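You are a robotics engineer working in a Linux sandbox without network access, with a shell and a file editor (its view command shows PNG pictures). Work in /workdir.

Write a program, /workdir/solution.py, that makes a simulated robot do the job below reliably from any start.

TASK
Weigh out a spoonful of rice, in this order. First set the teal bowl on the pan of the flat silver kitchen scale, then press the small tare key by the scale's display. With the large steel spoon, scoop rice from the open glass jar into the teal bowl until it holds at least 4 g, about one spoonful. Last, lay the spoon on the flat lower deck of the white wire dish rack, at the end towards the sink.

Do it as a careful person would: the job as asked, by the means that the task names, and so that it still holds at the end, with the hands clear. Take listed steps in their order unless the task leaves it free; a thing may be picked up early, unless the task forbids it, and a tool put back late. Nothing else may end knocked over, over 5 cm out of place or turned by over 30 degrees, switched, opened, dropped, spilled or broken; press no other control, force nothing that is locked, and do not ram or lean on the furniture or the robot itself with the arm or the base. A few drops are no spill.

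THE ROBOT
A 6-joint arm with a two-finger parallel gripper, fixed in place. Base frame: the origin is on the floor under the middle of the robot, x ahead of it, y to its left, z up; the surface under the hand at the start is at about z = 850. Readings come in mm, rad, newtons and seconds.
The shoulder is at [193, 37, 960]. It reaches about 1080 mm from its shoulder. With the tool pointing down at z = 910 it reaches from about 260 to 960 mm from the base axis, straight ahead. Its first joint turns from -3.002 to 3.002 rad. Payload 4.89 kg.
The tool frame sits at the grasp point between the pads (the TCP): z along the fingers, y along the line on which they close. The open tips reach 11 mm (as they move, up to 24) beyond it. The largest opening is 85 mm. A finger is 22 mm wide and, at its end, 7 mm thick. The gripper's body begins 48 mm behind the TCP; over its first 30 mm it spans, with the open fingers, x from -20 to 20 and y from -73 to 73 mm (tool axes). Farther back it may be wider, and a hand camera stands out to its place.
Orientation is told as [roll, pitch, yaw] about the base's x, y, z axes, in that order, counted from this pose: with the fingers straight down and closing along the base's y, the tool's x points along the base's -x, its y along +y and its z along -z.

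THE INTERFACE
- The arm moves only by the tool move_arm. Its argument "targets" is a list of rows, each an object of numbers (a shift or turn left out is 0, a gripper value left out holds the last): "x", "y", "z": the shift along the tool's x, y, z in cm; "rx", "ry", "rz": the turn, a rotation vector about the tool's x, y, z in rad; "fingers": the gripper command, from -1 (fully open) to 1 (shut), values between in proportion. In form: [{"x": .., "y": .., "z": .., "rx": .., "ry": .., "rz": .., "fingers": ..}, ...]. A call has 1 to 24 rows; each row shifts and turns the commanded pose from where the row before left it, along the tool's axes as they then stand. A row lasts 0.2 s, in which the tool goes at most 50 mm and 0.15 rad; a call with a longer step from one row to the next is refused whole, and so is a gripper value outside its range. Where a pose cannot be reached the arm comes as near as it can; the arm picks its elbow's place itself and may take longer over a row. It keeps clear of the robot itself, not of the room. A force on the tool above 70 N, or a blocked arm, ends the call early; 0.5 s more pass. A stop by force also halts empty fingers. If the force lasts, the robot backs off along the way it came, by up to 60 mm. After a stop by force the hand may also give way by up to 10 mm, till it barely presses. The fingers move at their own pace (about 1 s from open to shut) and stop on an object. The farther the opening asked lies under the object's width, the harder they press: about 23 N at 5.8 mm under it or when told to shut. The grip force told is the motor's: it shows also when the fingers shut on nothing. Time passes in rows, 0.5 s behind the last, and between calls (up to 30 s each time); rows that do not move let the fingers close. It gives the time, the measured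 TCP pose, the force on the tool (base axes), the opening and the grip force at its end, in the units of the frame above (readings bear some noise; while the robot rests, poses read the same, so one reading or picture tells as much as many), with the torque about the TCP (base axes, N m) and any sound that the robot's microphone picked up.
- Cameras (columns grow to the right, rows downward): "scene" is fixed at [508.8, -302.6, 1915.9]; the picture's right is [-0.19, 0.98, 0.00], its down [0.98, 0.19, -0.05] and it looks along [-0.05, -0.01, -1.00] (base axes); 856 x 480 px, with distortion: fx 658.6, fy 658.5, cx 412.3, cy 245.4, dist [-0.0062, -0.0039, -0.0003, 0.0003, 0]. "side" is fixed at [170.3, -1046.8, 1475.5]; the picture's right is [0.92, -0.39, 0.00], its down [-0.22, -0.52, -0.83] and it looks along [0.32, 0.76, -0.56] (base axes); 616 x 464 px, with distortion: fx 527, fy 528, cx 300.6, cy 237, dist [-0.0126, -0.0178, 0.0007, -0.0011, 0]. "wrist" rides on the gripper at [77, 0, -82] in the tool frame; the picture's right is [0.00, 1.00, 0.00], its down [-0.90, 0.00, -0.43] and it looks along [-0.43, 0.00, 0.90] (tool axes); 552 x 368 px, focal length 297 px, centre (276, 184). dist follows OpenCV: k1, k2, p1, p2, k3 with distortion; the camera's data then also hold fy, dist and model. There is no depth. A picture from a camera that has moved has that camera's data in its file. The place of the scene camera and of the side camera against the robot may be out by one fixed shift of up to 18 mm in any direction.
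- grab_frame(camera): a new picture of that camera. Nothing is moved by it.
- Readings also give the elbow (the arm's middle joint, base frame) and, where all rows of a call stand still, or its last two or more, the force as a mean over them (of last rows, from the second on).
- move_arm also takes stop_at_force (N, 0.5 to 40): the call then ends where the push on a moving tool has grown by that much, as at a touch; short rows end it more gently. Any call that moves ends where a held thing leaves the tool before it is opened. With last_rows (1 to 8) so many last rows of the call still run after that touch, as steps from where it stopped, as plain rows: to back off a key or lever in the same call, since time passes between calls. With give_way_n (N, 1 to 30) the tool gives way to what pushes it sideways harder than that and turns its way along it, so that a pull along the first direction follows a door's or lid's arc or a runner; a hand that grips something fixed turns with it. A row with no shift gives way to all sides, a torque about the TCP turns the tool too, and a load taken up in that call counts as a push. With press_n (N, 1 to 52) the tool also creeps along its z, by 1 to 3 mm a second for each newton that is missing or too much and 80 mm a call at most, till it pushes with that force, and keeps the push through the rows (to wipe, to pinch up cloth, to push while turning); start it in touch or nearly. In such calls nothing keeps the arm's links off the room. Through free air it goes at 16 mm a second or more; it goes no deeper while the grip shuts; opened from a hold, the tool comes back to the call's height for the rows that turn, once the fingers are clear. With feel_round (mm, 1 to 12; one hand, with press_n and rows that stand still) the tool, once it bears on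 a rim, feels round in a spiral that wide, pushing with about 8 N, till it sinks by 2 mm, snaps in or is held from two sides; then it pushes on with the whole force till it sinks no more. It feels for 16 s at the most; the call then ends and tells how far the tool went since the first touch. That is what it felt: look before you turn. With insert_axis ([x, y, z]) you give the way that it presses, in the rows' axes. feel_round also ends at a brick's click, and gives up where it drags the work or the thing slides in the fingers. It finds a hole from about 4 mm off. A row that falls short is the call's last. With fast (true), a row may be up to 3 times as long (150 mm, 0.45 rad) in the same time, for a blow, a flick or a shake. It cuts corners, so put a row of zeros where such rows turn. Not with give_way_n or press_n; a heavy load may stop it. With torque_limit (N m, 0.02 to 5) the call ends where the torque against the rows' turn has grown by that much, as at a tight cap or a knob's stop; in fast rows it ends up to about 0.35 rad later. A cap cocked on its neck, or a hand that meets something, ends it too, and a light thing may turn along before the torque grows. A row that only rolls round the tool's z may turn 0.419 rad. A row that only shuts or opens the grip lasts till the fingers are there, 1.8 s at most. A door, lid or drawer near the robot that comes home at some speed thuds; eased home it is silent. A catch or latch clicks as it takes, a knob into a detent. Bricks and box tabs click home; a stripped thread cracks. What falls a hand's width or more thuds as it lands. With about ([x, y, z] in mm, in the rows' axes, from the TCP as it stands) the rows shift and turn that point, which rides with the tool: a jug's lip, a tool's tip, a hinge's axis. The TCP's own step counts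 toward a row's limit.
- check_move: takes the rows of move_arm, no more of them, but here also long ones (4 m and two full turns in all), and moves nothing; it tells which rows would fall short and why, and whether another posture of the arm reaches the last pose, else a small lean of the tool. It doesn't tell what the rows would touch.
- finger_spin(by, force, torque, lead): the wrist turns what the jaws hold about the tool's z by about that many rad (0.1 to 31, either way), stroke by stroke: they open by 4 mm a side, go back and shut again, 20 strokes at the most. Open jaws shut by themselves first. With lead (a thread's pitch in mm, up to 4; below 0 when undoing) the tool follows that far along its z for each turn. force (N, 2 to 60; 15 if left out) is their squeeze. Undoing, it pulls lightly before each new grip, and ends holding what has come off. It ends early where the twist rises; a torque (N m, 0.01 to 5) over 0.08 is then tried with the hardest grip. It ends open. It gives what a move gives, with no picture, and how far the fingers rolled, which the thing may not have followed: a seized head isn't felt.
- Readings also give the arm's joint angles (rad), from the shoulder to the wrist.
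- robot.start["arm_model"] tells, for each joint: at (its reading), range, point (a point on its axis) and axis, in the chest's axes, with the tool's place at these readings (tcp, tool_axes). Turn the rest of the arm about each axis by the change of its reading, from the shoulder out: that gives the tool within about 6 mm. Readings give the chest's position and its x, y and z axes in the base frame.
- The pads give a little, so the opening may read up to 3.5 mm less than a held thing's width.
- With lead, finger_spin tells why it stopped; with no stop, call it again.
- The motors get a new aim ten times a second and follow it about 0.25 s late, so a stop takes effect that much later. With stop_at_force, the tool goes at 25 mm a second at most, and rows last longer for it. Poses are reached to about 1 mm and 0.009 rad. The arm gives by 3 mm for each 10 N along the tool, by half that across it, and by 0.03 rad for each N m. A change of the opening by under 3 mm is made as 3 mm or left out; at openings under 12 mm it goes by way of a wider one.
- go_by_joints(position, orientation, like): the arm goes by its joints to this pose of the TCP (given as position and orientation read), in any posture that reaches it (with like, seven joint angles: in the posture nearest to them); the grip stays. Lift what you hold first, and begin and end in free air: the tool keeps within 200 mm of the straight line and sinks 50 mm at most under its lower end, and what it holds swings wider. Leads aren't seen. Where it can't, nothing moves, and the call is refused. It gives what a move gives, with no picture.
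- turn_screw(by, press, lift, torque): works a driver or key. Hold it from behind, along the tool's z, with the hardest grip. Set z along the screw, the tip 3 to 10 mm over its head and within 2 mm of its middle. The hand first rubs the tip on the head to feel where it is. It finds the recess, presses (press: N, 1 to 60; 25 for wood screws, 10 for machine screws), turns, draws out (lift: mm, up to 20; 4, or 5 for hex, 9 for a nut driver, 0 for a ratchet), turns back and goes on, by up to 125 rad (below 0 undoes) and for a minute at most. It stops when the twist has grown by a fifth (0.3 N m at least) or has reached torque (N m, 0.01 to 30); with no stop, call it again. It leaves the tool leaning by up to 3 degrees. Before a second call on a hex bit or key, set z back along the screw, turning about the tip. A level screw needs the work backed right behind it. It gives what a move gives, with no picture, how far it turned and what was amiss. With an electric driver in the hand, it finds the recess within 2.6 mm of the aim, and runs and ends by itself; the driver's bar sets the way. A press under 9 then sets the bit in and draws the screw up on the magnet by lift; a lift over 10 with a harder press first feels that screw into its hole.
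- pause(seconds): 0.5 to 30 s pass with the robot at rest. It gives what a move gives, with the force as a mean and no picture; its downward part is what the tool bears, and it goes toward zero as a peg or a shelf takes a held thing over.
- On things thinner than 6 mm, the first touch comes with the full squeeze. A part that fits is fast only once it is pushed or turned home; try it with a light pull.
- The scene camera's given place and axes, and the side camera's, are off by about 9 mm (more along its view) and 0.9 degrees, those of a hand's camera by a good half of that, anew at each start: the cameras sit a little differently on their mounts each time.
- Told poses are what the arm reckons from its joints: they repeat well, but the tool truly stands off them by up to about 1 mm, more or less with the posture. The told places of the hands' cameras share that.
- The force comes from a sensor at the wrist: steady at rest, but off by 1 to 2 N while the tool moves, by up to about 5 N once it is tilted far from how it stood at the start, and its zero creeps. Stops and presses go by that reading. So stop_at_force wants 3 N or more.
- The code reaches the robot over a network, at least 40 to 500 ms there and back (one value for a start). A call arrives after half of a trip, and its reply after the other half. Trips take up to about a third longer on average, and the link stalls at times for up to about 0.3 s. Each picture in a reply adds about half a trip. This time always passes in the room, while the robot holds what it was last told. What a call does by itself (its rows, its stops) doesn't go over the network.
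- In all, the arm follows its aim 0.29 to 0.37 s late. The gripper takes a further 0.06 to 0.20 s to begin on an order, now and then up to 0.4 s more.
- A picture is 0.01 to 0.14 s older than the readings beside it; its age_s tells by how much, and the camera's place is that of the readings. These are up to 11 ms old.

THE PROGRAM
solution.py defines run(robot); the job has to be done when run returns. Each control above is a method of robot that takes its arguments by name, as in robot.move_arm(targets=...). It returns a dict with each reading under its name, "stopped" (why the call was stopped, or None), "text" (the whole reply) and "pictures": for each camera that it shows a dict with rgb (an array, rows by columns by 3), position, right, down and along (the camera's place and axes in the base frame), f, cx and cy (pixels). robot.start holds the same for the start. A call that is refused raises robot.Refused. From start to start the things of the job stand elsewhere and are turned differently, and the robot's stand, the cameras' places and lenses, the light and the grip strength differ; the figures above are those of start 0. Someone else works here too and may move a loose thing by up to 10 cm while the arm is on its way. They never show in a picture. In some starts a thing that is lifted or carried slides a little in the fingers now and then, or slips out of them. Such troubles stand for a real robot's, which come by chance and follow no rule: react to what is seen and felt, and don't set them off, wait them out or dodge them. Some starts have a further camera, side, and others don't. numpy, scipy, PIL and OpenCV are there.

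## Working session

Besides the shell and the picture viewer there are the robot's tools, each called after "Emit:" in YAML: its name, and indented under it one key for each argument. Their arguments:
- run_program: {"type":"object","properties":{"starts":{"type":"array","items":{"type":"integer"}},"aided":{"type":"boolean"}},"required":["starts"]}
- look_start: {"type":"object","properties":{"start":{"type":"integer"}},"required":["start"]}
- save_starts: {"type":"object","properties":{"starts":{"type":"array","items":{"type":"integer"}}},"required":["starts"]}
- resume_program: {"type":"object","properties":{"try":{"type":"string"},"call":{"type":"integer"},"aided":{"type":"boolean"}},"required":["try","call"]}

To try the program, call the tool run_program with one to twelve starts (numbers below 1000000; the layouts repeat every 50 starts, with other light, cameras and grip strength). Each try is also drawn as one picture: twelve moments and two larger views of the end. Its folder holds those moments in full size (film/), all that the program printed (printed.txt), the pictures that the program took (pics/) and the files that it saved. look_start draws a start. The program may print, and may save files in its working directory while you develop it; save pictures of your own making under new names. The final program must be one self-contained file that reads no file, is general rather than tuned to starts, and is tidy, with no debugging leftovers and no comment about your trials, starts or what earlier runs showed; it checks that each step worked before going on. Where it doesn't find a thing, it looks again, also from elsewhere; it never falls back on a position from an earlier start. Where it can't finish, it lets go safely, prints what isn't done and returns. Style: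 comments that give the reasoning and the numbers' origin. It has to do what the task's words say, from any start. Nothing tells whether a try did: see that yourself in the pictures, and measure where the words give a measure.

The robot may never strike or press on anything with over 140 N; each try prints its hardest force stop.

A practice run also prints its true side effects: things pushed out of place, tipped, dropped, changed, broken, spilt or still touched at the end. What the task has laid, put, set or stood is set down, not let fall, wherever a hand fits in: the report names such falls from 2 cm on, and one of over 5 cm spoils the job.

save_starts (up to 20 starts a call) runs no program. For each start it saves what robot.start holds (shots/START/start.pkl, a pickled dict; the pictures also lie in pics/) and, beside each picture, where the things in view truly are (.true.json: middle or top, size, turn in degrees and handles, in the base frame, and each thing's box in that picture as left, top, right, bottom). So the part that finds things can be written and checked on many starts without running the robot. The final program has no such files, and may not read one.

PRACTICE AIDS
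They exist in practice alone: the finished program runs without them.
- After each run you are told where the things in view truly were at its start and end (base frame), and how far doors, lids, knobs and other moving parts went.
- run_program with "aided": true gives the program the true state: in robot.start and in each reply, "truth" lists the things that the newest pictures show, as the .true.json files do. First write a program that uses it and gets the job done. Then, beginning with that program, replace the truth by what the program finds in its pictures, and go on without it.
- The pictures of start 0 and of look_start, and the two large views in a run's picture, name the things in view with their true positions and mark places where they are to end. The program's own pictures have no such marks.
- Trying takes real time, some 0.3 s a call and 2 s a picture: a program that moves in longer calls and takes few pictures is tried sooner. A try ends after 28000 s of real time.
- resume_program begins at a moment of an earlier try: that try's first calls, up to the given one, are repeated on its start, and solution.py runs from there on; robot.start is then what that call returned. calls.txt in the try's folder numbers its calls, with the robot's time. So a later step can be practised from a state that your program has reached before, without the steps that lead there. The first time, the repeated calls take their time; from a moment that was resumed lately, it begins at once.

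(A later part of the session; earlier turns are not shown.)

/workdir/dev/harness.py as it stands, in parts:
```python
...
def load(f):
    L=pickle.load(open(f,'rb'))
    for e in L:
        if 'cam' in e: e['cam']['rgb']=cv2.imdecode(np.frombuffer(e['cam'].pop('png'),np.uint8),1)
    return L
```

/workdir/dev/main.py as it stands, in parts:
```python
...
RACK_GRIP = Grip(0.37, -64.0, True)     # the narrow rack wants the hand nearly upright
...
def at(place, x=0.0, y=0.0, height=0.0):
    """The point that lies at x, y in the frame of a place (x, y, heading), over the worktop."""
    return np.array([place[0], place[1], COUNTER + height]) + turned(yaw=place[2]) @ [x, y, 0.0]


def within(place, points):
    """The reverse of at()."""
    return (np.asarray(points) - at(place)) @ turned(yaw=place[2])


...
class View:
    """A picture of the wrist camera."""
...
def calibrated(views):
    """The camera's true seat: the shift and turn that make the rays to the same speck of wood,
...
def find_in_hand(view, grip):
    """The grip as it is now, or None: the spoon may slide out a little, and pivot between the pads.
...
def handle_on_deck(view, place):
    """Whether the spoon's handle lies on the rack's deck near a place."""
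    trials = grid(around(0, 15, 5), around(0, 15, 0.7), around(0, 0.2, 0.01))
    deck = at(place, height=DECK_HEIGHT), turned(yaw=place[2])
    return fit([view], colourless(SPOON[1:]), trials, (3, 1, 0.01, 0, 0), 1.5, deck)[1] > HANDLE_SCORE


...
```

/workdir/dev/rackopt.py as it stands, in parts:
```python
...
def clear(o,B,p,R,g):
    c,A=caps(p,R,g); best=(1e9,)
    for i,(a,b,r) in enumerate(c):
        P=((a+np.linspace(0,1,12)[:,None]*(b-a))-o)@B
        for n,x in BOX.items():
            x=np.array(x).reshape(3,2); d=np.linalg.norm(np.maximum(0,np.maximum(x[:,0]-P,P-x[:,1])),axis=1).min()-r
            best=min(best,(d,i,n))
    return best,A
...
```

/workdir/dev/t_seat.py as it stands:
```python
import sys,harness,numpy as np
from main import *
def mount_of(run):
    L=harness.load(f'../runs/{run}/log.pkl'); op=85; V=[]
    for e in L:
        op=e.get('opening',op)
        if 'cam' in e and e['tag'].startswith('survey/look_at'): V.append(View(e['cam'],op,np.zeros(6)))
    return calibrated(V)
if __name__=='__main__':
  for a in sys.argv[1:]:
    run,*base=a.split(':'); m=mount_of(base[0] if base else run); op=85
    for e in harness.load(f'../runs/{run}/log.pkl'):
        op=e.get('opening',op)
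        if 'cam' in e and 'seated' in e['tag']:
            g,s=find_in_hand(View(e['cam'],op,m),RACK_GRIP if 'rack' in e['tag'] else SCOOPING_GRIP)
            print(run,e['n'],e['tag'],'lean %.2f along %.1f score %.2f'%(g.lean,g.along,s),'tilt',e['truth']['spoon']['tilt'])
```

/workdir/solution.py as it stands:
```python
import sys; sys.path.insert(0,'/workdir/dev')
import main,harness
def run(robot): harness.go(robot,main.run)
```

Emit:
run_program:
  starts: [112,107,114,105,110,130,133,119,108,134,121,126]
  aided: true

```text
start 112: the program ran to its end; ended at 340 s after 153 calls; force stops 0; side effects: none; picture: runs/056_start112/film.png
truly, at the start (base frame, mm): bowl middle [685.0, -96.0, 880.0], turned -106.0 degrees; kitchen scale pan top [273.0, -543.0, 868.0], turned -138.0 degrees; kitchen scale tare button middle [162.0, -503.0, 869.0], slid to -0.0 (shut 0.0, open 2.0); spoon middle [455.0, -249.0, 853.0], turned -140.0 degrees; rice jar middle [466.0, -451.0, 924.0], turned 51.0 degrees; dish rack top [655.0, -594.0, 901.0], turned -138.0 degrees; lid middle [564.0, -402.0, 858.0], turned 132.0 degrees
truly, at the end (base frame, mm): bowl middle [272.0, -540.0, 898.0], turned -101.0 degrees; kitchen scale pan top [273.0, -543.0, 868.0], turned -138.0 degrees; kitchen scale tare button middle [162.0, -503.0, 869.0], slid to -0.0 (shut 0.0, open 2.0); spoon middle [633.0, -594.0, 905.0], turned -94.0 degrees; rice jar middle [466.0, -451.0, 924.0], turned 51.0 degrees; dish rack top [655.0, -594.0, 901.0], turned -138.0 degrees; cutlery cup middle [741.0, -671.0, 948.0], turned -138.0 degrees; dish rack middle [601.0, -683.0, 988.0], turned -138.0 degrees; lid middle [564.0, -402.0, 858.0], turned 132.0 degrees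; drip tray middle [601.0, -683.0, 869.0], turned -138.0 degrees; tap spout middle [968.0, -365.0, 902.0], turned to 0.0 degrees (shut -28.0, open 28.0); kitchen scale middle [261.0, -529.0, 859.0], turned -138.0 degrees; washing-up liquid middle [1049.0, -477.0, 963.0], turned -138.0 degrees; kitchen tap middle [1025.0, -368.0, 943.0], turned to -0.0 degrees (shut 0.0, open 28.0)
truly, parts that move: kitchen scale tare button slides from 0 (shut) to 2 (open) mm: -0 at the start, -0 to 1.6 on the way, -0 at the end; hob power key slides from 0 (shut) to 2 (open) mm: -0 at the start, -0 to -0 on the way, -0 at the end; back ring key slides from 0 (shut) to 2 (open) mm: -0 at the start, -0 to -0 on the way, -0 at the end; front ring key slides from 0 (shut) to 2 (open) mm: -0 at the start, -0 to -0 on the way, -0 at the end; hob minus key slides from 0 (shut) to 2 (open) mm: -0 at the start, -0 to -0 on the way, -0 at the end; tap spout turns from -28 (shut) to 28 (open) degrees: 0 at the start, 0 to 0 on the way, 0 at the end; left sink cupboard door turns from 0 (shut) to 88 (open) degrees: 0 at the start, 0 to 0 on the way, 0 at the end; right sink cupboard door turns from 0 (shut) to 100 (open) degrees: 0 at the start, 0 to 0 on the way, 0 at the end
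The scale shows 2 g.
The scale shows 3 g.
The scale shows 5 g.
Done.
calls 154 pics 45 t 339.6 real 1432

start 107: the program ran to its end; ended at 329 s after 155 calls; force stops 0; side effects: none; picture: runs/056_start107/film.png
truly, at the start (base frame, mm): bowl middle [689.0, -96.0, 880.0], turned 149.0 degrees; kitchen scale pan top [296.0, -519.0, 868.0], turned -134.0 degrees; kitchen scale tare button middle [183.0, -487.0, 869.0], slid to -0.0 (shut 0.0, open 2.0); spoon middle [421.0, -248.0, 853.0], turned 65.0 degrees; rice jar middle [451.0, -445.0, 924.0], turned 14.0 degrees; dish rack top [681.0, -545.0, 901.0], turned -134.0 degrees; kitchen scale middle [283.0, -507.0, 859.0], turned -134.0 degrees; hob power key middle [185.0, -618.0, 856.0], slid to -0.0 (shut 0.0, open 2.0); back ring key middle [147.0, -657.0, 856.0], slid to -0.0 (shut 0.0, open 2.0); lid middle [577.0, -360.0, 858.0], turned 136.0 degrees
truly, at the end (base frame, mm): bowl middle [297.0, -520.0, 898.0], turned 148.0 degrees; kitchen scale pan top [296.0, -519.0, 868.0], turned -134.0 degrees; kitchen scale tare button middle [183.0, -487.0, 869.0], slid to -0.0 (shut 0.0, open 2.0); spoon middle [659.0, -545.0, 905.0], turned -90.0 degrees; rice jar middle [451.0, -445.0, 924.0], turned 14.0 degrees; dish rack top [681.0, -545.0, 901.0], turned -134.0 degrees; cutlery cup middle [772.0, -616.0, 948.0], turned -134.0 degrees; dish rack middle [633.0, -638.0, 988.0], turned -134.0 degrees; lid middle [577.0, -360.0, 858.0], turned 136.0 degrees; drip tray middle [633.0, -638.0, 869.0], turned -134.0 degrees; tap spout middle [977.0, -296.0, 902.0], turned to 0.0 degrees (shut -28.0, open 28.0); kitchen scale middle [283.0, -507.0, 859.0], turned -134.0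 degrees; washing-up liquid middle [1066.0, -402.0, 963.0], turned -134.0 degrees; kitchen tap middle [1035.0, -295.0, 943.0], turned to -0.0 degrees (shut 0.0, open 28.0)
truly, parts that move: kitchen scale tare button slides from 0 (shut) to 2 (open) mm: -0 at the start, -0 to 1.3 on the way, -0 at the end; hob power key slides from 0 (shut) to 2 (open) mm: -0 at the start, -0 to -0 on the way, -0 at the end; back ring key slides from 0 (shut) to 2 (open) mm: -0 at the start, -0 to -0 on the way, -0 at the end; front ring key slides from 0 (shut) to 2 (open) mm: -0 at the start, -0 to -0 on the way, -0 at the end; hob minus key slides from 0 (shut) to 2 (open) mm: -0 at the start, -0 to -0 on the way, -0 at the end; tap spout turns from -28 (shut) to 28 (open) degrees: 0 at the start, 0 to 0 on the way, 0 at the end; kitchen tap turns from 0 (shut) to 28 (open) degrees: -0 at the start, -0 to -0 on the way, -0 at the end; cutlery drawer slides from 0 (shut) to 350 (open) mm: 0 at the start, 0 to 0 on the way, 0 at the end
The scale shows 0 g.
The scale shows 3 g.
The scale shows 4 g.
The scale shows 6 g.
Done.
calls 156 pics 42 t 329.0 real 1373

start 114: the program ran to its end; ended at 335 s after 169 calls; force stops 0; side effects: none; picture: runs/056_start114/film.png
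truly, at the start (base frame, mm): bowl middle [662.0, -29.0, 880.0], turned 11.0 degrees; kitchen scale pan top [315.0, -500.0, 868.0], turned -131.0 degrees; kitchen scale tare button middle [201.0, -474.0, 869.0], slid to -0.0 (shut 0.0, open 2.0); spoon middle [477.0, -220.0, 853.0], turned 133.0 degrees; rice jar middle [449.0, -407.0, 924.0], turned 143.0 degrees; dish rack top [701.0, -505.0, 901.0], turned -131.0 degrees; lid middle [587.0, -325.0, 858.0], turned 139.0 degrees
truly, at the end (base frame, mm): bowl middle [319.0, -497.0, 898.0], turned 11.0 degrees; kitchen scale pan top [315.0, -500.0, 868.0], turned -131.0 degrees; kitchen scale tare button middle [201.0, -474.0, 869.0], slid to -0.0 (shut 0.0, open 2.0); spoon middle [679.0, -507.0, 905.0], turned -87.0 degrees; rice jar middle [449.0, -407.0, 924.0], turned 143.0 degrees; dish rack top [701.0, -505.0, 901.0], turned -131.0 degrees; cutlery cup middle [796.0, -571.0, 948.0], turned -131.0 degrees; dish rack middle [658.0, -600.0, 988.0], turned -131.0 degrees; lid middle [587.0, -325.0, 858.0], turned 139.0 degrees; drip tray middle [658.0, -600.0, 869.0], turned -131.0 degrees; tap spout middle [983.0, -240.0, 902.0], turned to 0.0 degrees (shut -28.0, open 28.0); kitchen scale middle [302.0, -488.0, 859.0], turned -131.0 degrees; washing-up liquid middle [1078.0, -341.0, 963.0], turned -131.0 degrees; kitchen tap middle [1041.0, -236.0, 943.0], turned to -0.0 degrees (shut 0.0, open 28.0)
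truly, parts that move: kitchen scale tare button slides from 0 (shut) to 2 (open) mm: -0 at the start, -0 to 1.1 on the way, -0 at the end; hob power key slides from 0 (shut) to 2 (open) mm: -0 at the start, -0 to -0 on the way, -0 at the end; back ring key slides from 0 (shut) to 2 (open) mm: -0 at the start, -0 to -0 on the way, -0 at the end; front ring key slides from 0 (shut) to 2 (open) mm: -0 at the start, -0 to -0 on the way, -0 at the end; hob minus key slides from 0 (shut) to 2 (open) mm: -0 at the start, -0 to -0 on the way, -0 at the end; tap spout turns from -28 (shut) to 28 (open) degrees: 0 at the start, 0 to 0 on the way, 0 at the end; kitchen tap turns from 0 (shut) to 28 (open) degrees: -0 at the start, -0 to -0 on the way, -0 at the end; hob plus key slides from 0 (shut) to 2 (open) mm: -0 at the start, -0 to -0 on the way, -0 at the end
The scale shows 2 g.
The scale shows 3 g.
The scale shows 5 g.
Done.
calls 170 pics 47 t 335.4 real 1265

start 105: the program ran to its end; ended at 336 s after 169 calls; force stops 0; side effects: none; picture: runs/056_start105/film.png
truly, at the start (base frame, mm): bowl middle [704.0, -119.0, 880.0], turned -123.0 degrees; kitchen scale pan top [264.0, -576.0, 868.0], turned -140.0 degrees; kitchen scale tare button middle [155.0, -532.0, 869.0], slid to -0.0 (shut 0.0, open 2.0); spoon middle [477.0, -270.0, 853.0], turned -140.0 degrees; rice jar middle [440.0, -485.0, 924.0], turned -162.0 degrees; dish rack top [643.0, -643.0, 901.0], turned -140.0 degrees; kitchen scale middle [252.0, -562.0, 859.0], turned -140.0 degrees; hob power key middle [143.0, -662.0, 856.0], slid to -0.0 (shut 0.0, open 2.0)
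truly, at the end (base frame, mm): bowl middle [267.0, -574.0, 898.0], turned -126.0 degrees; kitchen scale pan top [264.0, -576.0, 868.0], turned -140.0 degrees; kitchen scale tare button middle [155.0, -532.0, 869.0], slid to -0.0 (shut 0.0, open 2.0); spoon middle [621.0, -631.0, 905.0], turned -96.0 degrees; rice jar middle [440.0, -485.0, 924.0], turned -162.0 degrees; dish rack top [643.0, -643.0, 901.0], turned -140.0 degrees; cutlery cup middle [726.0, -724.0, 948.0], turned -140.0 degrees; dish rack middle [586.0, -730.0, 988.0], turned -140.0 degrees; lid middle [560.0, -448.0, 858.0], turned 130.0 degrees; drip tray middle [586.0, -730.0, 869.0], turned -140.0 degrees; tap spout middle [965.0, -428.0, 902.0], turned to 0.0 degrees (shut -28.0, open 28.0); kitchen scale middle [252.0, -562.0, 859.0], turned -140.0 degrees; washing-up liquid middle [1042.0, -543.0, 963.0], turned -140.0 degrees; kitchen tap middle [1023.0, -433.0, 943.0], turned to -0.0 degrees (shut 0.0, open 28.0)
truly, parts that move: kitchen scale tare button slides from 0 (shut) to 2 (open) mm: -0 at the start, -0 to 2 on the way, -0 at the end; hob power key slides from 0 (shut) to 2 (open) mm: -0 at the start, -0 to -0 on the way, -0 at the end; back ring key slides from 0 (shut) to 2 (open) mm: -0 at the start, -0 to -0 on the way, -0 at the end; front ring key slides from 0 (shut) to 2 (open) mm: -0 at the start, -0 to -0 on the way, -0 at the end; hob minus key slides from 0 (shut) to 2 (open) mm: -0 at the start, -0 to -0 on the way, -0 at the end; tap spout turns from -28 (shut) to 28 (open) degrees: 0 at the start, 0 to 0 on the way, 0 at the end; left sink cupboard door turns from 0 (shut) to 88 (open) degrees: 0 at the start, 0 to 0 on the way, 0 at the end; cutlery drawer slides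 from 0 (shut) to 350 (open) mm: 0 at the start, 0 to 0 on the way, 0 at the end
The scale shows 0 g.
The scale shows 2 g.
The scale shows 3 g.
The scale shows 4 g.
The scale shows 6 g.
The spoon slipped out with the hand 115 mm high.
Done.
calls 170 pics 47 t 336.0 real 1454

start 110: the program ran to its end; ended at 355 s after 184 calls; force stops 0; side effects: none; picture: runs/056_start110/film.png
truly, at the start (base frame, mm): bowl middle [673.0, -70.0, 880.0], turned -102.0 degrees; kitchen scale pan top [344.0, -517.0, 868.0], turned -129.0 degrees; kitchen scale tare button middle [228.0, -495.0, 869.0], slid to -0.0 (shut 0.0, open 2.0); spoon middle [492.0, -174.0, 853.0], turned -129.0 degrees; rice jar middle [390.0, -345.0, 924.0], turned -78.0 degrees; dish rack top [729.0, -508.0, 901.0], turned -129.0 degrees
truly, at the end (base frame, mm): bowl middle [344.0, -518.0, 898.0], turned -98.0 degrees; kitchen scale pan top [344.0, -517.0, 868.0], turned -129.0 degrees; kitchen scale tare button middle [228.0, -495.0, 869.0], slid to -0.0 (shut 0.0, open 2.0); spoon middle [709.0, -513.0, 905.0], turned -85.0 degrees; rice jar middle [390.0, -345.0, 924.0], turned -78.0 degrees; dish rack top [729.0, -508.0, 901.0], turned -129.0 degrees; cutlery cup middle [826.0, -570.0, 948.0], turned -129.0 degrees; dish rack middle [690.0, -604.0, 988.0], turned -129.0 degrees; lid middle [609.0, -332.0, 858.0], turned 141.0 degrees; drip tray middle [690.0, -604.0, 869.0], turned -129.0 degrees; tap spout middle [1002.0, -233.0, 902.0], turned to 0.0 degrees (shut -28.0, open 28.0); kitchen scale middle [330.0, -506.0, 859.0], turned -129.0 degrees; washing-up liquid middle [1100.0, -330.0, 963.0], turned -129.0 degrees; kitchen tap middle [1059.0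, -226.0, 943.0], turned to -0.0 degrees (shut 0.0, open 28.0)
truly, parts that move: kitchen scale tare button slides from 0 (shut) to 2 (open) mm: -0 at the start, -0 to 2 on the way, -0 at the end; hob power key slides from 0 (shut) to 2 (open) mm: -0 at the start, -0 to -0 on the way, -0 at the end; back ring key slides from 0 (shut) to 2 (open) mm: -0 at the start, -0 to -0 on the way, -0 at the end; front ring key slides from 0 (shut) to 2 (open) mm: -0 at the start, -0 to -0 on the way, -0 at the end; hob minus key slides from 0 (shut) to 2 (open) mm: -0 at the start, -0 to -0 on the way, -0 at the end; tap spout turns from -28 (shut) to 28 (open) degrees: 0 at the start, 0 to 0 on the way, 0 at the end; kitchen tap turns from 0 (shut) to 28 (open) degrees: -0 at the start, -0 to -0 on the way, -0 at the end; hob plus key slides from 0 (shut) to 2 (open) mm: -0 at the start, -0 to -0 on the way, -0 at the end
STOP 60 fill_bowl/hold_spoon/lay_on_edge/slide_spoon/move stopped in row 6: the held thing left the tool; the commanded pose is now the measured one
The spoon slipped out with the hand 30 mm high.
STOP 61 fill_bowl/hold_spoon/lay_on_edge/slide_spoon/release_spoon/rise/move stopped in row 2: the held thing left the tool; the commanded pose is now the measured one
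The scale shows 0 g.
The scale shows 2 g.
The scale shows 3 g.
The scale shows 5 g.
Done.
calls 185 pics 50 t 355.3 real 1534

start 130: the program ran to its end; ended at 368 s after 169 calls; force stops 0; side effects: none; picture: runs/056_start130/film.png
truly, at the start (base frame, mm): bowl middle [592.0, -88.0, 880.0], turned 85.0 degrees; kitchen scale pan top [212.0, -571.0, 868.0], turned -135.0 degrees; kitchen scale tare button middle [99.0, -536.0, 869.0], slid to -0.0 (shut 0.0, open 2.0); spoon middle [396.0, -246.0, 853.0], turned -135.0 degrees; rice jar middle [360.0, -437.0, 924.0], turned 58.0 degrees; dish rack top [596.0, -603.0, 901.0], turned -135.0 degrees; lid middle [496.0, -416.0, 858.0], turned 135.0 degrees
truly, at the end (base frame, mm): bowl middle [212.0, -572.0, 898.0], turned 84.0 degrees; kitchen scale pan top [212.0, -571.0, 868.0], turned -135.0 degrees; kitchen scale tare button middle [99.0, -536.0, 869.0], slid to -0.0 (shut 0.0, open 2.0); spoon middle [574.0, -604.0, 905.0], turned -91.0 degrees; rice jar middle [360.0, -437.0, 924.0], turned 58.0 degrees; dish rack top [596.0, -603.0, 901.0], turned -135.0 degrees; cutlery cup middle [686.0, -675.0, 948.0], turned -135.0 degrees; dish rack middle [547.0, -695.0, 988.0], turned -135.0 degrees; lid middle [496.0, -416.0, 858.0], turned 135.0 degrees; drip tray middle [547.0, -695.0, 869.0], turned -135.0 degrees; tap spout middle [897.0, -359.0, 902.0], turned to 0.0 degrees (shut -28.0, open 28.0); kitchen scale middle [199.0, -558.0, 859.0], turned -135.0 degrees; washing-up liquid middle [984.0, -467.0, 963.0], turned -135.0 degrees; kitchen tap middle [955.0, -359.0, 943.0], turned to -0.0 degrees (shut 0.0, open 28.0)
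truly, parts that move: kitchen scale tare button slides from 0 (shut) to 2 (open) mm: -0 at the start, -0 to 2 on the way, -0 at the end; hob power key slides from 0 (shut) to 2 (open) mm: -0 at the start, -0 to -0 on the way, -0 at the end; back ring key slides from 0 (shut) to 2 (open) mm: -0 at the start, -0 to -0 on the way, -0 at the end; front ring key slides from 0 (shut) to 2 (open) mm: -0 at the start, -0 to -0 on the way, -0 at the end; hob minus key slides from 0 (shut) to 2 (open) mm: -0 at the start, -0 to -0 on the way, -0 at the end; tap spout turns from -28 (shut) to 28 (open) degrees: 0 at the start, 0 to 0 on the way, 0 at the end; left sink cupboard door turns from 0 (shut) to 88 (open) degrees: 0 at the start, 0 to 0 on the way, 0 at the end; cutlery drawer slides from 0 (shut) to 350 (open) mm: 0 at the start, 0 to 0 on the way, 0 at the end
The scale shows 2 g.
The scale shows 3 g.
The scale shows 3 g.
The scale shows 4 g.
The scale shows 5 g.
Done.
calls 170 pics 46 t 368.2 real 1646

start 133: the program ran to its end; ended at 358 s after 156 calls; force stops 0; side effects: none; picture: runs/056_start133/film.png
truly, at the start (base frame, mm): bowl middle [626.0, -81.0, 880.0], turned 56.0 degrees; kitchen scale pan top [256.0, -581.0, 868.0], turned -132.0 degrees; kitchen scale tare button middle [142.0, -552.0, 869.0], slid to -0.0 (shut 0.0, open 2.0); spoon middle [426.0, -249.0, 853.0], turned -132.0 degrees; rice jar middle [381.0, -488.0, 924.0], turned 123.0 degrees; dish rack top [642.0, -596.0, 901.0], turned -132.0 degrees; kitchen scale middle [243.0, -569.0, 859.0], turned -132.0 degrees; lid middle [533.0, -414.0, 858.0], turned 138.0 degrees
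truly, at the end (base frame, mm): bowl middle [255.0, -581.0, 898.0], turned 59.0 degrees; kitchen scale pan top [256.0, -581.0, 868.0], turned -132.0 degrees; kitchen scale tare button middle [142.0, -552.0, 869.0], slid to -0.0 (shut 0.0, open 2.0); spoon middle [619.0, -599.0, 905.0], turned -88.0 degrees; rice jar middle [381.0, -488.0, 924.0], turned 123.0 degrees; dish rack top [642.0, -596.0, 901.0], turned -132.0 degrees; cutlery cup middle [735.0, -664.0, 948.0], turned -132.0 degrees; dish rack middle [597.0, -690.0, 988.0], turned -132.0 degrees; lid middle [533.0, -414.0, 858.0], turned 138.0 degrees; drip tray middle [597.0, -690.0, 869.0], turned -132.0 degrees; tap spout middle [931.0, -339.0, 902.0], turned to 0.0 degrees (shut -28.0, open 28.0); kitchen scale middle [243.0, -569.0, 859.0], turned -132.0 degrees; washing-up liquid middle [1023.0, -442.0, 963.0], turned -132.0 degrees; kitchen tap middle [989.0, -336.0, 943.0], turned to -0.0 degrees (shut 0.0, open 28.0)
truly, parts that move: kitchen scale tare button slides from 0 (shut) to 2 (open) mm: -0 at the start, -0 to 1.6 on the way, -0 at the end; hob power key slides from 0 (shut) to 2 (open) mm: -0 at the start, -0 to -0 on the way, -0 at the end; back ring key slides from 0 (shut) to 2 (open) mm: -0 at the start, -0 to -0 on the way, -0 at the end; front ring key slides from 0 (shut) to 2 (open) mm: -0 at the start, -0 to -0 on the way, -0 at the end; hob minus key slides from 0 (shut) to 2 (open) mm: -0 at the start, -0 to -0 on the way, -0 at the end; tap spout turns from -28 (shut) to 28 (open) degrees: 0 at the start, 0 to 0 on the way, 0 at the end; cutlery drawer slides from 0 (shut) to 350 (open) mm: 0 at the start, 0 to 0 on the way, 0 at the end; left sink cupboard door turns from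 0 (shut) to 88 (open) degrees: 0 at the start, 0 to 0 on the way, 0 at the end
The scale shows 0 g.
The scale shows 2 g.
The scale shows 3 g.
The scale shows 5 g.
Done.
calls 157 pics 43 t 358.2 real 1478

start 119: the program ran to its end; ended at 484 s after 202 calls; force stops 0; side effects: none; picture: runs/056_start119/film.png
truly, at the start (base frame, mm): bowl middle [688.0, -123.0, 880.0], turned -173.0 degrees; kitchen scale pan top [288.0, -594.0, 868.0], turned -132.0 degrees; kitchen scale tare button middle [174.0, -566.0, 869.0], slid to -0.0 (shut 0.0, open 2.0); spoon middle [442.0, -325.0, 853.0], turned 162.0 degrees; rice jar middle [376.0, -447.0, 924.0], turned 77.0 degrees; dish rack top [674.0, -604.0, 901.0], turned -132.0 degrees; lid middle [563.0, -423.0, 858.0], turned 138.0 degrees
truly, at the end (base frame, mm): bowl middle [289.0, -593.0, 898.0], turned -171.0 degrees; kitchen scale pan top [288.0, -594.0, 868.0], turned -132.0 degrees; kitchen scale tare button middle [174.0, -566.0, 869.0], slid to -0.0 (shut 0.0, open 2.0); spoon middle [653.0, -607.0, 905.0], turned -87.0 degrees; rice jar middle [376.0, -447.0, 924.0], turned 77.0 degrees; dish rack top [674.0, -604.0, 901.0], turned -132.0 degrees; cutlery cup middle [768.0, -672.0, 948.0], turned -132.0 degrees; dish rack middle [630.0, -699.0, 988.0], turned -132.0 degrees; lid middle [563.0, -423.0, 858.0], turned 138.0 degrees; drip tray middle [630.0, -699.0, 869.0], turned -132.0 degrees; tap spout middle [960.0, -344.0, 902.0], turned to 0.0 degrees (shut -28.0, open 28.0); washing-up liquid middle [1053.0, -447.0, 963.0], turned -132.0 degrees; kitchen scale middle [275.0, -582.0, 859.0], turned -132.0 degrees; kitchen tap middle [1018.0, -341.0, 943.0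], turned to -0.0 degrees (shut 0.0, open 28.0)
truly, parts that move: kitchen scale tare button slides from 0 (shut) to 2 (open) mm: -0 at the start, -0 to 2 on the way, -0 at the end; hob power key slides from 0 (shut) to 2 (open) mm: -0 at the start, -0 to -0 on the way, -0 at the end; back ring key slides from 0 (shut) to 2 (open) mm: -0 at the start, -0 to -0 on the way, -0 at the end; front ring key slides from 0 (shut) to 2 (open) mm: -0 at the start, -0 to -0 on the way, -0 at the end; hob minus key slides from 0 (shut) to 2 (open) mm: -0 at the start, -0 to -0 on the way, -0 at the end; tap spout turns from -28 (shut) to 28 (open) degrees: 0 at the start, 0 to 0 on the way, 0 at the end; kitchen tap turns from 0 (shut) to 28 (open) degrees: -0 at the start, -0 to -0 on the way, -0 at the end; hob plus key slides from 0 (shut) to 2 (open) mm: -0 at the start, -0 to -0 on the way, -0 at the end
The scale shows 0 g.
The scale shows 3 g.
The scale shows 4 g.
The scale shows 6 g.
Done.
calls 203 pics 56 t 483.7 real 1860

start 108: the program ran to its end; ended at 277 s after 143 calls; force stops 0; side effects: none; picture: runs/056_start108/film.png
truly, at the start (base frame, mm): bowl middle [610.0, -155.0, 880.0], turned -178.0 degrees; kitchen scale pan top [170.0, -564.0, 868.0], turned -138.0 degrees; kitchen scale tare button middle [59.0, -524.0, 869.0], slid to -0.0 (shut 0.0, open 2.0); spoon middle [385.0, -279.0, 853.0], turned -133.0 degrees; rice jar middle [289.0, -434.0, 924.0], turned -80.0 degrees; dish rack top [551.0, -618.0, 901.0], turned -138.0 degrees; lid middle [462.0, -425.0, 858.0], turned 132.0 degrees
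truly, at the end (base frame, mm): bowl middle [171.0, -563.0, 898.0], turned -177.0 degrees; kitchen scale pan top [170.0, -564.0, 868.0], turned -138.0 degrees; kitchen scale tare button middle [59.0, -524.0, 869.0], slid to -0.0 (shut 0.0, open 2.0); spoon middle [530.0, -618.0, 905.0], turned -94.0 degrees; rice jar middle [289.0, -434.0, 924.0], turned -80.0 degrees; dish rack top [551.0, -618.0, 901.0], turned -138.0 degrees; cutlery cup middle [637.0, -695.0, 948.0], turned -138.0 degrees; dish rack middle [497.0, -707.0, 988.0], turned -138.0 degrees; lid middle [462.0, -425.0, 858.0], turned 132.0 degrees; drip tray middle [497.0, -707.0, 869.0], turned -138.0 degrees; tap spout middle [865.0, -391.0, 902.0], turned to 0.0 degrees (shut -28.0, open 28.0); kitchen scale middle [158.0, -551.0, 859.0], turned -138.0 degrees; washing-up liquid middle [946.0, -503.0, 963.0], turned -138.0 degrees; kitchen tap middle [923.0, -394.0, 943.0], turned to -0.0 degrees (shut 0.0, open 28.0)
truly, parts that move: kitchen scale tare button slides from 0 (shut) to 2 (open) mm: -0 at the start, -0 to 1.3 on the way, -0 at the end; hob power key slides from 0 (shut) to 2 (open) mm: -0 at the start, -0 to -0 on the way, -0 at the end; back ring key slides from 0 (shut) to 2 (open) mm: -0 at the start, -0 to -0 on the way, -0 at the end; front ring key slides from 0 (shut) to 2 (open) mm: -0 at the start, -0 to -0 on the way, -0 at the end; hob minus key slides from 0 (shut) to 2 (open) mm: -0 at the start, -0 to -0 on the way, -0 at the end; tap spout turns from -28 (shut) to 28 (open) degrees: 0 at the start, 0 to 0 on the way, 0 at the end; kitchen tap turns from 0 (shut) to 28 (open) degrees: -0 at the start, -0 to -0 on the way, -0 at the end; left sink cupboard door turns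 from 0 (shut) to 88 (open) degrees: 0 at the start, 0 to 0 on the way, 0 at the end
The scale shows 2 g.
The scale shows 3 g.
The scale shows 5 g.
Done.
calls 144 pics 40 t 277.5 real 1087

start 134: the program ran to its end; ended at 364 s after 154 calls; force stops 0; side effects: none; picture: runs/056_start134/film.png
truly, at the start (base frame, mm): bowl middle [669.0, -149.0, 880.0], turned 39.0 degrees; kitchen scale pan top [307.0, -530.0, 868.0], turned -133.0 degrees; kitchen scale tare button middle [193.0, -499.0, 869.0], slid to -0.0 (shut 0.0, open 2.0); spoon middle [481.0, -199.0, 853.0], turned -133.0 degrees; rice jar middle [386.0, -363.0, 924.0], turned -166.0 degrees; dish rack top [692.0, -549.0, 901.0], turned -133.0 degrees; kitchen scale middle [294.0, -518.0, 859.0], turned -133.0 degrees; hob power key middle [197.0, -630.0, 856.0], slid to -0.0 (shut 0.0, open 2.0); back ring key middle [160.0, -670.0, 856.0], slid to -0.0 (shut 0.0, open 2.0); front ring key middle [122.0, -711.0, 856.0], slid to -0.0 (shut 0.0, open 2.0)
truly, at the end (base frame, mm): bowl middle [309.0, -531.0, 898.0], turned 36.0 degrees; kitchen scale pan top [307.0, -530.0, 868.0], turned -133.0 degrees; kitchen scale tare button middle [193.0, -499.0, 869.0], slid to -0.0 (shut 0.0, open 2.0); spoon middle [670.0, -550.0, 905.0], turned -89.0 degrees; rice jar middle [386.0, -363.0, 924.0], turned -166.0 degrees; dish rack top [692.0, -549.0, 901.0], turned -133.0 degrees; cutlery cup middle [784.0, -619.0, 948.0], turned -133.0 degrees; dish rack middle [646.0, -643.0, 988.0], turned -133.0 degrees; lid middle [585.0, -366.0, 858.0], turned 137.0 degrees; drip tray middle [646.0, -643.0, 869.0], turned -133.0 degrees; tap spout middle [984.0, -296.0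, 902.0], turned to 0.0 degrees (shut -28.0, open 28.0); kitchen scale middle [294.0, -518.0, 859.0], turned -133.0 degrees; washing-up liquid middle [1075.0, -401.0, 963.0], turned -133.0 degrees; kitchen tap middle [1042.0, -294.0, 943.0], turned to -0.0 degrees (shut 0.0, open 28.0)
truly, parts that move: kitchen scale tare button slides from 0 (shut) to 2 (open) mm: -0 at the start, -0 to 1.6 on the way, -0 at the end; hob power key slides from 0 (shut) to 2 (open) mm: -0 at the start, -0 to -0 on the way, -0 at the end; back ring key slides from 0 (shut) to 2 (open) mm: -0 at the start, -0 to -0 on the way, -0 at the end; front ring key slides from 0 (shut) to 2 (open) mm: -0 at the start, -0 to -0 on the way, -0 at the end; hob minus key slides from 0 (shut) to 2 (open) mm: -0 at the start, -0 to -0 on the way, -0 at the end; tap spout turns from -28 (shut) to 28 (open) degrees: 0 at the start, 0 to 0 on the way, 0 at the end; kitchen tap turns from 0 (shut) to 28 (open) degrees: -0 at the start, -0 to -0 on the way, -0 at the end; hob plus key slides from 0 (shut) to 2 (open) mm: -0 at the start, -0 to -0 on the way, -0 at the end
The scale shows 0 g.
The scale shows 2 g.
The scale shows 4 g.
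The scale shows 5 g.
Done.
calls 155 pics 42 t 363.8 real 1462

start 121: the program ran to its end; ended at 336 s after 175 calls; force stops 0; side effects: none; picture: runs/056_start121/film.png
truly, at the start (base frame, mm): bowl middle [551.0, -164.0, 880.0], turned -140.0 degrees; kitchen scale pan top [195.0, -569.0, 868.0], turned -137.0 degrees; kitchen scale tare button middle [83.0, -531.0, 869.0], slid to -0.0 (shut 0.0, open 2.0); spoon middle [319.0, -270.0, 853.0], turned -137.0 degrees; rice jar middle [307.0, -437.0, 924.0], turned -93.0 degrees; dish rack top [578.0, -612.0, 901.0], turned -137.0 degrees; lid middle [483.0, -422.0, 858.0], turned 133.0 degrees
truly, at the end (base frame, mm): bowl middle [197.0, -571.0, 898.0], turned -143.0 degrees; kitchen scale pan top [195.0, -569.0, 868.0], turned -137.0 degrees; kitchen scale tare button middle [83.0, -531.0, 869.0], slid to -0.0 (shut 0.0, open 2.0); spoon middle [556.0, -613.0, 905.0], turned -92.0 degrees; rice jar middle [307.0, -437.0, 924.0], turned -92.0 degrees; dish rack top [578.0, -612.0, 901.0], turned -137.0 degrees; cutlery cup middle [666.0, -687.0, 948.0], turned -137.0 degrees; dish rack middle [526.0, -703.0, 988.0], turned -137.0 degrees; lid middle [483.0, -422.0, 858.0], turned 133.0 degrees; drip tray middle [526.0, -703.0, 869.0], turned -137.0 degrees; tap spout middle [886.0, -377.0, 902.0], turned to 0.0 degrees (shut -28.0, open 28.0); kitchen scale middle [182.0, -555.0, 859.0], turned -137.0 degrees; washing-up liquid middle [969.0, -488.0, 963.0], turned -137.0 degrees; kitchen tap middle [944.0, -379.0, 943.0], turned to -0.0 degrees (shut 0.0, open 28.0)
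truly, parts that move: kitchen scale tare button slides from 0 (shut) to 2 (open) mm: -0 at the start, -0 to 1.2 on the way, -0 at the end; hob power key slides from 0 (shut) to 2 (open) mm: -0 at the start, -0 to -0 on the way, -0 at the end; back ring key slides from 0 (shut) to 2 (open) mm: -0 at the start, -0 to -0 on the way, -0 at the end; front ring key slides from 0 (shut) to 2 (open) mm: -0 at the start, -0 to -0 on the way, -0 at the end; hob minus key slides from 0 (shut) to 2 (open) mm: -0 at the start, -0 to -0 on the way, -0 at the end; tap spout turns from -28 (shut) to 28 (open) degrees: 0 at the start, 0 to 0 on the way, 0 at the end; hob plus key slides from 0 (shut) to 2 (open) mm: -0 at the start, -0 to -0 on the way, -0 at the end; cutlery drawer slides from 0 (shut) to 350 (open) mm: 0 at the start, 0 to 0 on the way, 0 at the end
STOP 60 fill_bowl/hold_spoon/lay_on_edge/slide_spoon/move stopped in row 10: the held thing left the tool; the commanded pose is now the measured one
The spoon slipped out with the hand 30 mm high.
The scale shows 0 g.
The scale shows 3 g.
The scale shows 6 g.
Done.
calls 176 pics 49 t 335.8 real 1390

start 126: the program ran to its end; ended at 377 s after 184 calls; force stops 0; side effects: none; picture: runs/056_start126/film.png
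truly, at the start (base frame, mm): bowl middle [646.0, -147.0, 880.0], turned 32.0 degrees; kitchen scale pan top [195.0, -591.0, 868.0], turned -139.0 degrees; kitchen scale tare button middle [85.0, -549.0, 869.0], slid to -0.0 (shut 0.0, open 2.0); spoon middle [400.0, -279.0, 853.0], turned -139.0 degrees; rice jar middle [297.0, -455.0, 924.0], turned -20.0 degrees; dish rack top [576.0, -648.0, 901.0], turned -139.0 degrees; lid middle [488.0, -454.0, 858.0], turned 131.0 degrees
truly, at the end (base frame, mm): bowl middle [196.0, -593.0, 898.0], turned 29.0 degrees; kitchen scale pan top [195.0, -591.0, 868.0], turned -139.0 degrees; kitchen scale tare button middle [85.0, -549.0, 869.0], slid to -0.0 (shut 0.0, open 2.0); spoon middle [556.0, -648.0, 905.0], turned -94.0 degrees; rice jar middle [297.0, -455.0, 924.0], turned -20.0 degrees; dish rack top [576.0, -648.0, 901.0], turned -139.0 degrees; cutlery cup middle [661.0, -726.0, 948.0], turned -139.0 degrees; dish rack middle [521.0, -736.0, 988.0], turned -139.0 degrees; lid middle [488.0, -454.0, 858.0], turned 131.0 degrees; drip tray middle [521.0, -736.0, 869.0], turned -139.0 degrees; tap spout middle [892.0, -424.0, 902.0], turned to 0.0 degrees (shut -28.0, open 28.0); washing-up liquid middle [972.0, -537.0, 963.0], turned -139.0 degrees; kitchen scale middle [183.0, -577.0, 859.0], turned -139.0 degrees; kitchen tap middle [950.0, -427.0, 943.0], turned to -0.0 degrees (shut 0.0, open 28.0)
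truly, parts that move: kitchen scale tare button slides from 0 (shut) to 2 (open) mm: -0 at the start, -0 to 1.4 on the way, -0 at the end; hob power key slides from 0 (shut) to 2 (open) mm: -0 at the start, -0 to -0 on the way, -0 at the end; back ring key slides from 0 (shut) to 2 (open) mm: -0 at the start, -0 to -0 on the way, -0 at the end; front ring key slides from 0 (shut) to 2 (open) mm: -0 at the start, -0 to -0 on the way, -0 at the end; hob minus key slides from 0 (shut) to 2 (open) mm: -0 at the start, -0 to -0 on the way, -0 at the end; tap spout turns from -28 (shut) to 28 (open) degrees: 0 at the start, 0 to 0 on the way, 0 at the end; kitchen tap turns from 0 (shut) to 28 (open) degrees: -0 at the start, -0 to -0 on the way, -0 at the end; left sink cupboard door turns from 0 (shut) to 88 (open) degrees: 0 at the start, 0 to 0 on the way, 0 at the end
The scale shows 0 g.
The scale shows 0 g.
The scale shows 2 g.
The scale shows 3 g.
The scale shows 4 g.
The scale shows 5 g.
Done.
calls 185 pics 50 t 376.9 real 1814
```

```bash
cd /workdir/dev; cp main.py ../solution.py; cp main.py main_056.py; cat t_neck.py | head -30; cat > t1.py <<'E'
import sys,glob,pickle,numpy as np,harness
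import main
from main import *
sc=[]
f0=main.fit
def fit2(*a,**k):
    r=f0(*a,**k); sc.append(round(float(r[1]),2)); return r
main.fit=fit2
pics=[]
for f in sorted(glob.glob('../runs/%s/log.pkl'%sys.argv[1])):
    L=harness.load(f); T=L[-1]['truth']; rack=np.r_[T['dish rack']['top'][:2],np.radians(T['dish rack']['yaw']+90)]
    sv=[View(e['cam'],e.get('opening',85),np.zeros(6)) for e in L if 'cam' in e and e['tag'].startswith('survey/look_at')][:6]
    mount=calibrated(sv); sc.clear(); op=85; o=[]
    place=np.r_[at(rack,-13,-17)[:2],rack[2]-0.8]
    for e in L:
        op=e.get('opening',op)
        if e['tag'].startswith('rack_spoon') and 'cam' in e:
            v=View(e['cam'],op,mount)
            if 'seated' in e['tag']: find_in_hand(v,RACK_GRIP); last=v
            if e['tag']=='rack_spoon/look':
                handle_on_deck(v,place)
                for dy in (40,-40): handle_on_deck(v,np.r_[at(place,0,dy)[:2],place[2]])
                pics+= [last.rgb,v.rgb]
        if e['tag'].startswith('rack_spoon/lay_spoon'):
            s=e['truth']['spoon']; o.append('%s %d F%s'%(within(rack,s['centre']).round().astype(int),s['tilt'],np.round(e['wrist_force']).astype(int))+(' STOP '+e['stopped'][:70] if e['stopped'] else ''))
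    print(f[17:20],sc,*o[:2],sep='|')
cv2.imwrite('m1.png',np.vstack([np.hstack(pics[0:6:2]),np.hstack(pics[1:6:2])])[...,::-1])
E
python3 t1.py '056_*'
```

```text
import sys,glob,harness,numpy as np
from main import *
from t_seat import mount_of
for d in sorted(glob.glob('../runs/034_*')):
    run=d[8:]; m=mount_of(run); op=85
    for e in harness.load(d+'/log.pkl'):
        op=e.get('opening',op)
        if 'cam' in e and 'seated' in e['tag'] and 'rack' in e['tag']:
            view=View(e['cam'],op,m); tcp,ta=view.tool; origin,axes=(ta@p for p in seat_of(RACK_GRIP))
            out=[]
            for y in (0,-14,14,-22,22,-30,30):
                f,mean,weak=fit([view],NECK,grid(0,around(y,2,0.2)),(0,0.2,0,0,0),1.5,(tcp+origin,axes))
                out.append('%.2f/%.2f'%(mean,weak))
            print(run,e['n'],'hover' if e['tag'].startswith('rack_spoon/seated') else 'lift ',*out)
105|[0.39, 0.35, 0.4, 0.11, 0.12]|[-37   6 205] 11 F[-1  0  0]|[-23  -9  55] 0 F[0 0 0] STOP stopped in row 24: the held thing left the tool; the commanded pose is
107|[0.41, 0.26, 0.36, 0.11, 0.12]|[-37   8 212] 8 F[ 0 -1  0]|[-20 -11  97] 8 F[ 0 -1  0]
108|[0.26, 0.32, 0.35, 0.11, 0.12]|[-38   9 205] 15 F[ 1  0 -1]|[-19 -10  90] 15 F[1 0 0]
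110|[0.51, 0.38, 0.41, 0.1, 0.14]|[-36   7 206] 11 F[ 0  1 -1]|[-17 -12  90] 11 F[0 0 0]
112|[0.5, 0.38, 0.37, 0.1, 0.13]|[-37   8 206] 13 F[0 0 0]|[-20 -10  91] 13 F[0 0 0]
114|[0.37, 0.17, 0.49, 0.36, 0.42, 0.11, 0.13]|[-37   8 209] 8 F[-1  0  0]|[-19 -11  92] 8 F[-1  0  1]
119|[0.51, 0.37, 0.39, 0.11, 0.12]|[-39   4 209] 9 F[0 0 1]|[-18 -12  92] 9 F[0 0 0]
121|[0.39, 0.32, 0.36, 0.1, 0.11]|[-37   6 203] 14 F[0 1 1]|[-19 -13  86] 14 F[-1  1  0]
126|[0.52, 0.4, 0.42, 0.09, 0.13]|[-39   4 209] 9 F[0 1 0]|[-18 -13  92] 9 F[0 1 0]
130|[0.47, 0.36, 0.36, 0.09, 0.11]|[-38   6 209] 8 F[1 0 0]|[-19 -11  91] 8 F[1 0 0]
133|[0.42, 0.37, 0.37, 0.1, 0.11]|[-36   6 209] 9 F[ 0 -1 -1]|[-19 -13  91] 9 F[ 0 -1 -1]
134|[0.54, 0.35, 0.41, 0.11, 0.1]|[-37   7 209] 9 F[ 0  0 -1]|[-19 -11  97] 9 F[0 0 0]
```

View /workdir/dev/m1.png

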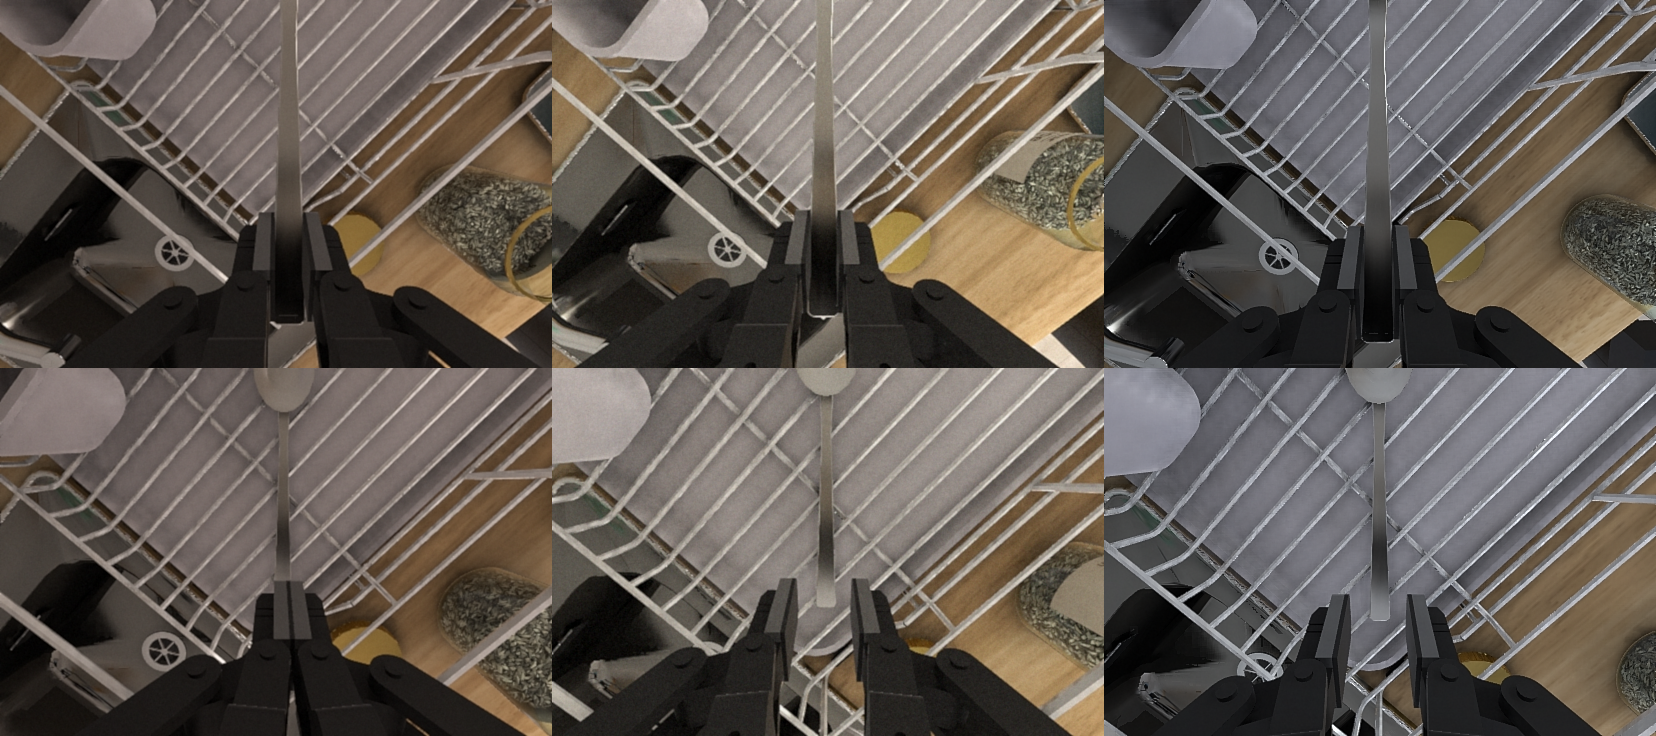

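```bash
cd /workdir/dev; cat > t2.py <<'E'
import sys,glob,pickle,numpy as np,harness
from main import *
pics=[]
for k in (114,108):
    L=harness.load('../runs/056_start%d/log.pkl'%k); T=L[-1]['truth']; rack=np.r_[T['dish rack']['top'][:2],np.radians(T['dish rack']['yaw']+90)]
    for e in L:
        if e['tag'].startswith('rack_spoon') and 'cam' in e and 'seated' in e['tag']:
            pics.append(e['cam']['rgb']); print(k,e['n'],e['tag'],e['truth']['spoon']['tilt'],within(rack,e['truth']['spoon']['centre']).round())
cv2.imwrite('m1.png',np.vstack([np.hstack(pics[0:3]),np.hstack(pics[3:6])])[...,::-1])
for f in sorted(glob.glob('../runs/056_*/log.pkl')):
    L=pickle.load(open(f,'rb')); T=L[-1]['truth']; rack=np.r_[T['dish rack']['top'][:2],np.radians(T['dish rack']['yaw']+90)]
    print(f[17:20],*['%s %d F%s'%(within(rack,e['truth']['spoon']['centre']).round().astype(int),e['truth']['spoon']['tilt'],np.round(e['wrist_force']).astype(int)) for e in L if e['tag'].startswith('rack_spoon/lay_spoon')][2:],sep='|')
E
python3 t2.py
```

```text
114 139 rack_spoon/hold_spoon/seated/look 5 [-356.  195.  188.]
114 141 rack_spoon/seated/look 20 [-38.   8. 198.]
114 160 rack_spoon/hold_spoon/seated/look 0 [-356.  196.  193.]
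114 162 rack_spoon/seated/look 8 [-37.   8. 209.]
108 134 rack_spoon/hold_spoon/seated/look 7 [-355.  198.  187.]
108 136 rack_spoon/seated/look 15 [-37.   8. 205.]
105|[-23  -9  55] 0 F[0 0 0]
107|[-14 -17  66] 8 F[0 0 2]|[-16 -15  55] 0 F[0 0 0]|[-16 -15  55] 0 F[ 0  0 -1]
108|[-13 -16  66] 8 F[0 1 3]|[-14 -16  55] 0 F[1 0 0]|[-14 -16  55] 0 F[ 1 -1 -1]
110|[-12 -17  65] 7 F[0 0 1]|[-12 -16  55] 0 F[0 1 0]|[-12 -16  55] 0 F[ 0  1 -1]
112|[-14 -17  64] 7 F[0 1 2]|[-15 -16  55] 0 F[0 0 1]|[-15 -16  55] 0 F[0 0 0]
114|[-15 -17  65] 7 F[-1  0  3]|[-15 -16  55] 0 F[0 0 1]|[-15 -16  55] 0 F[0 0 0]
119|[-13 -17  65] 7 F[-1  1  4]|[-14 -16  55] 0 F[0 0 1]|[-14 -16  55] 0 F[0 0 0]
121|[-13 -18  66] 8 F[-2  1  4]|[-14 -17  55] 0 F[-1  1  1]|[-14 -17  55] 0 F[-1  1  0]
126|[-12 -16  65] 7 F[0 1 2]|[-13 -15  55] 0 F[0 1 1]|[-13 -15  55] 0 F[0 1 0]
130|[-14 -17  64] 7 F[1 1 2]|[-15 -16  55] 0 F[1 0 1]|[-15 -16  55] 0 F[1 0 0]
133|[-14 -18  65] 7 F[0 0 2]|[-15 -18  55] 0 F[ 0 -1 -1]|[-15 -18  55] 0 F[ 0 -1 -1]
134|[-15 -16  66] 8 F[0 0 2]|[-15 -16  55] 0 F[0 0 0]|[-15 -16  55] 0 F[0 0 0]
```

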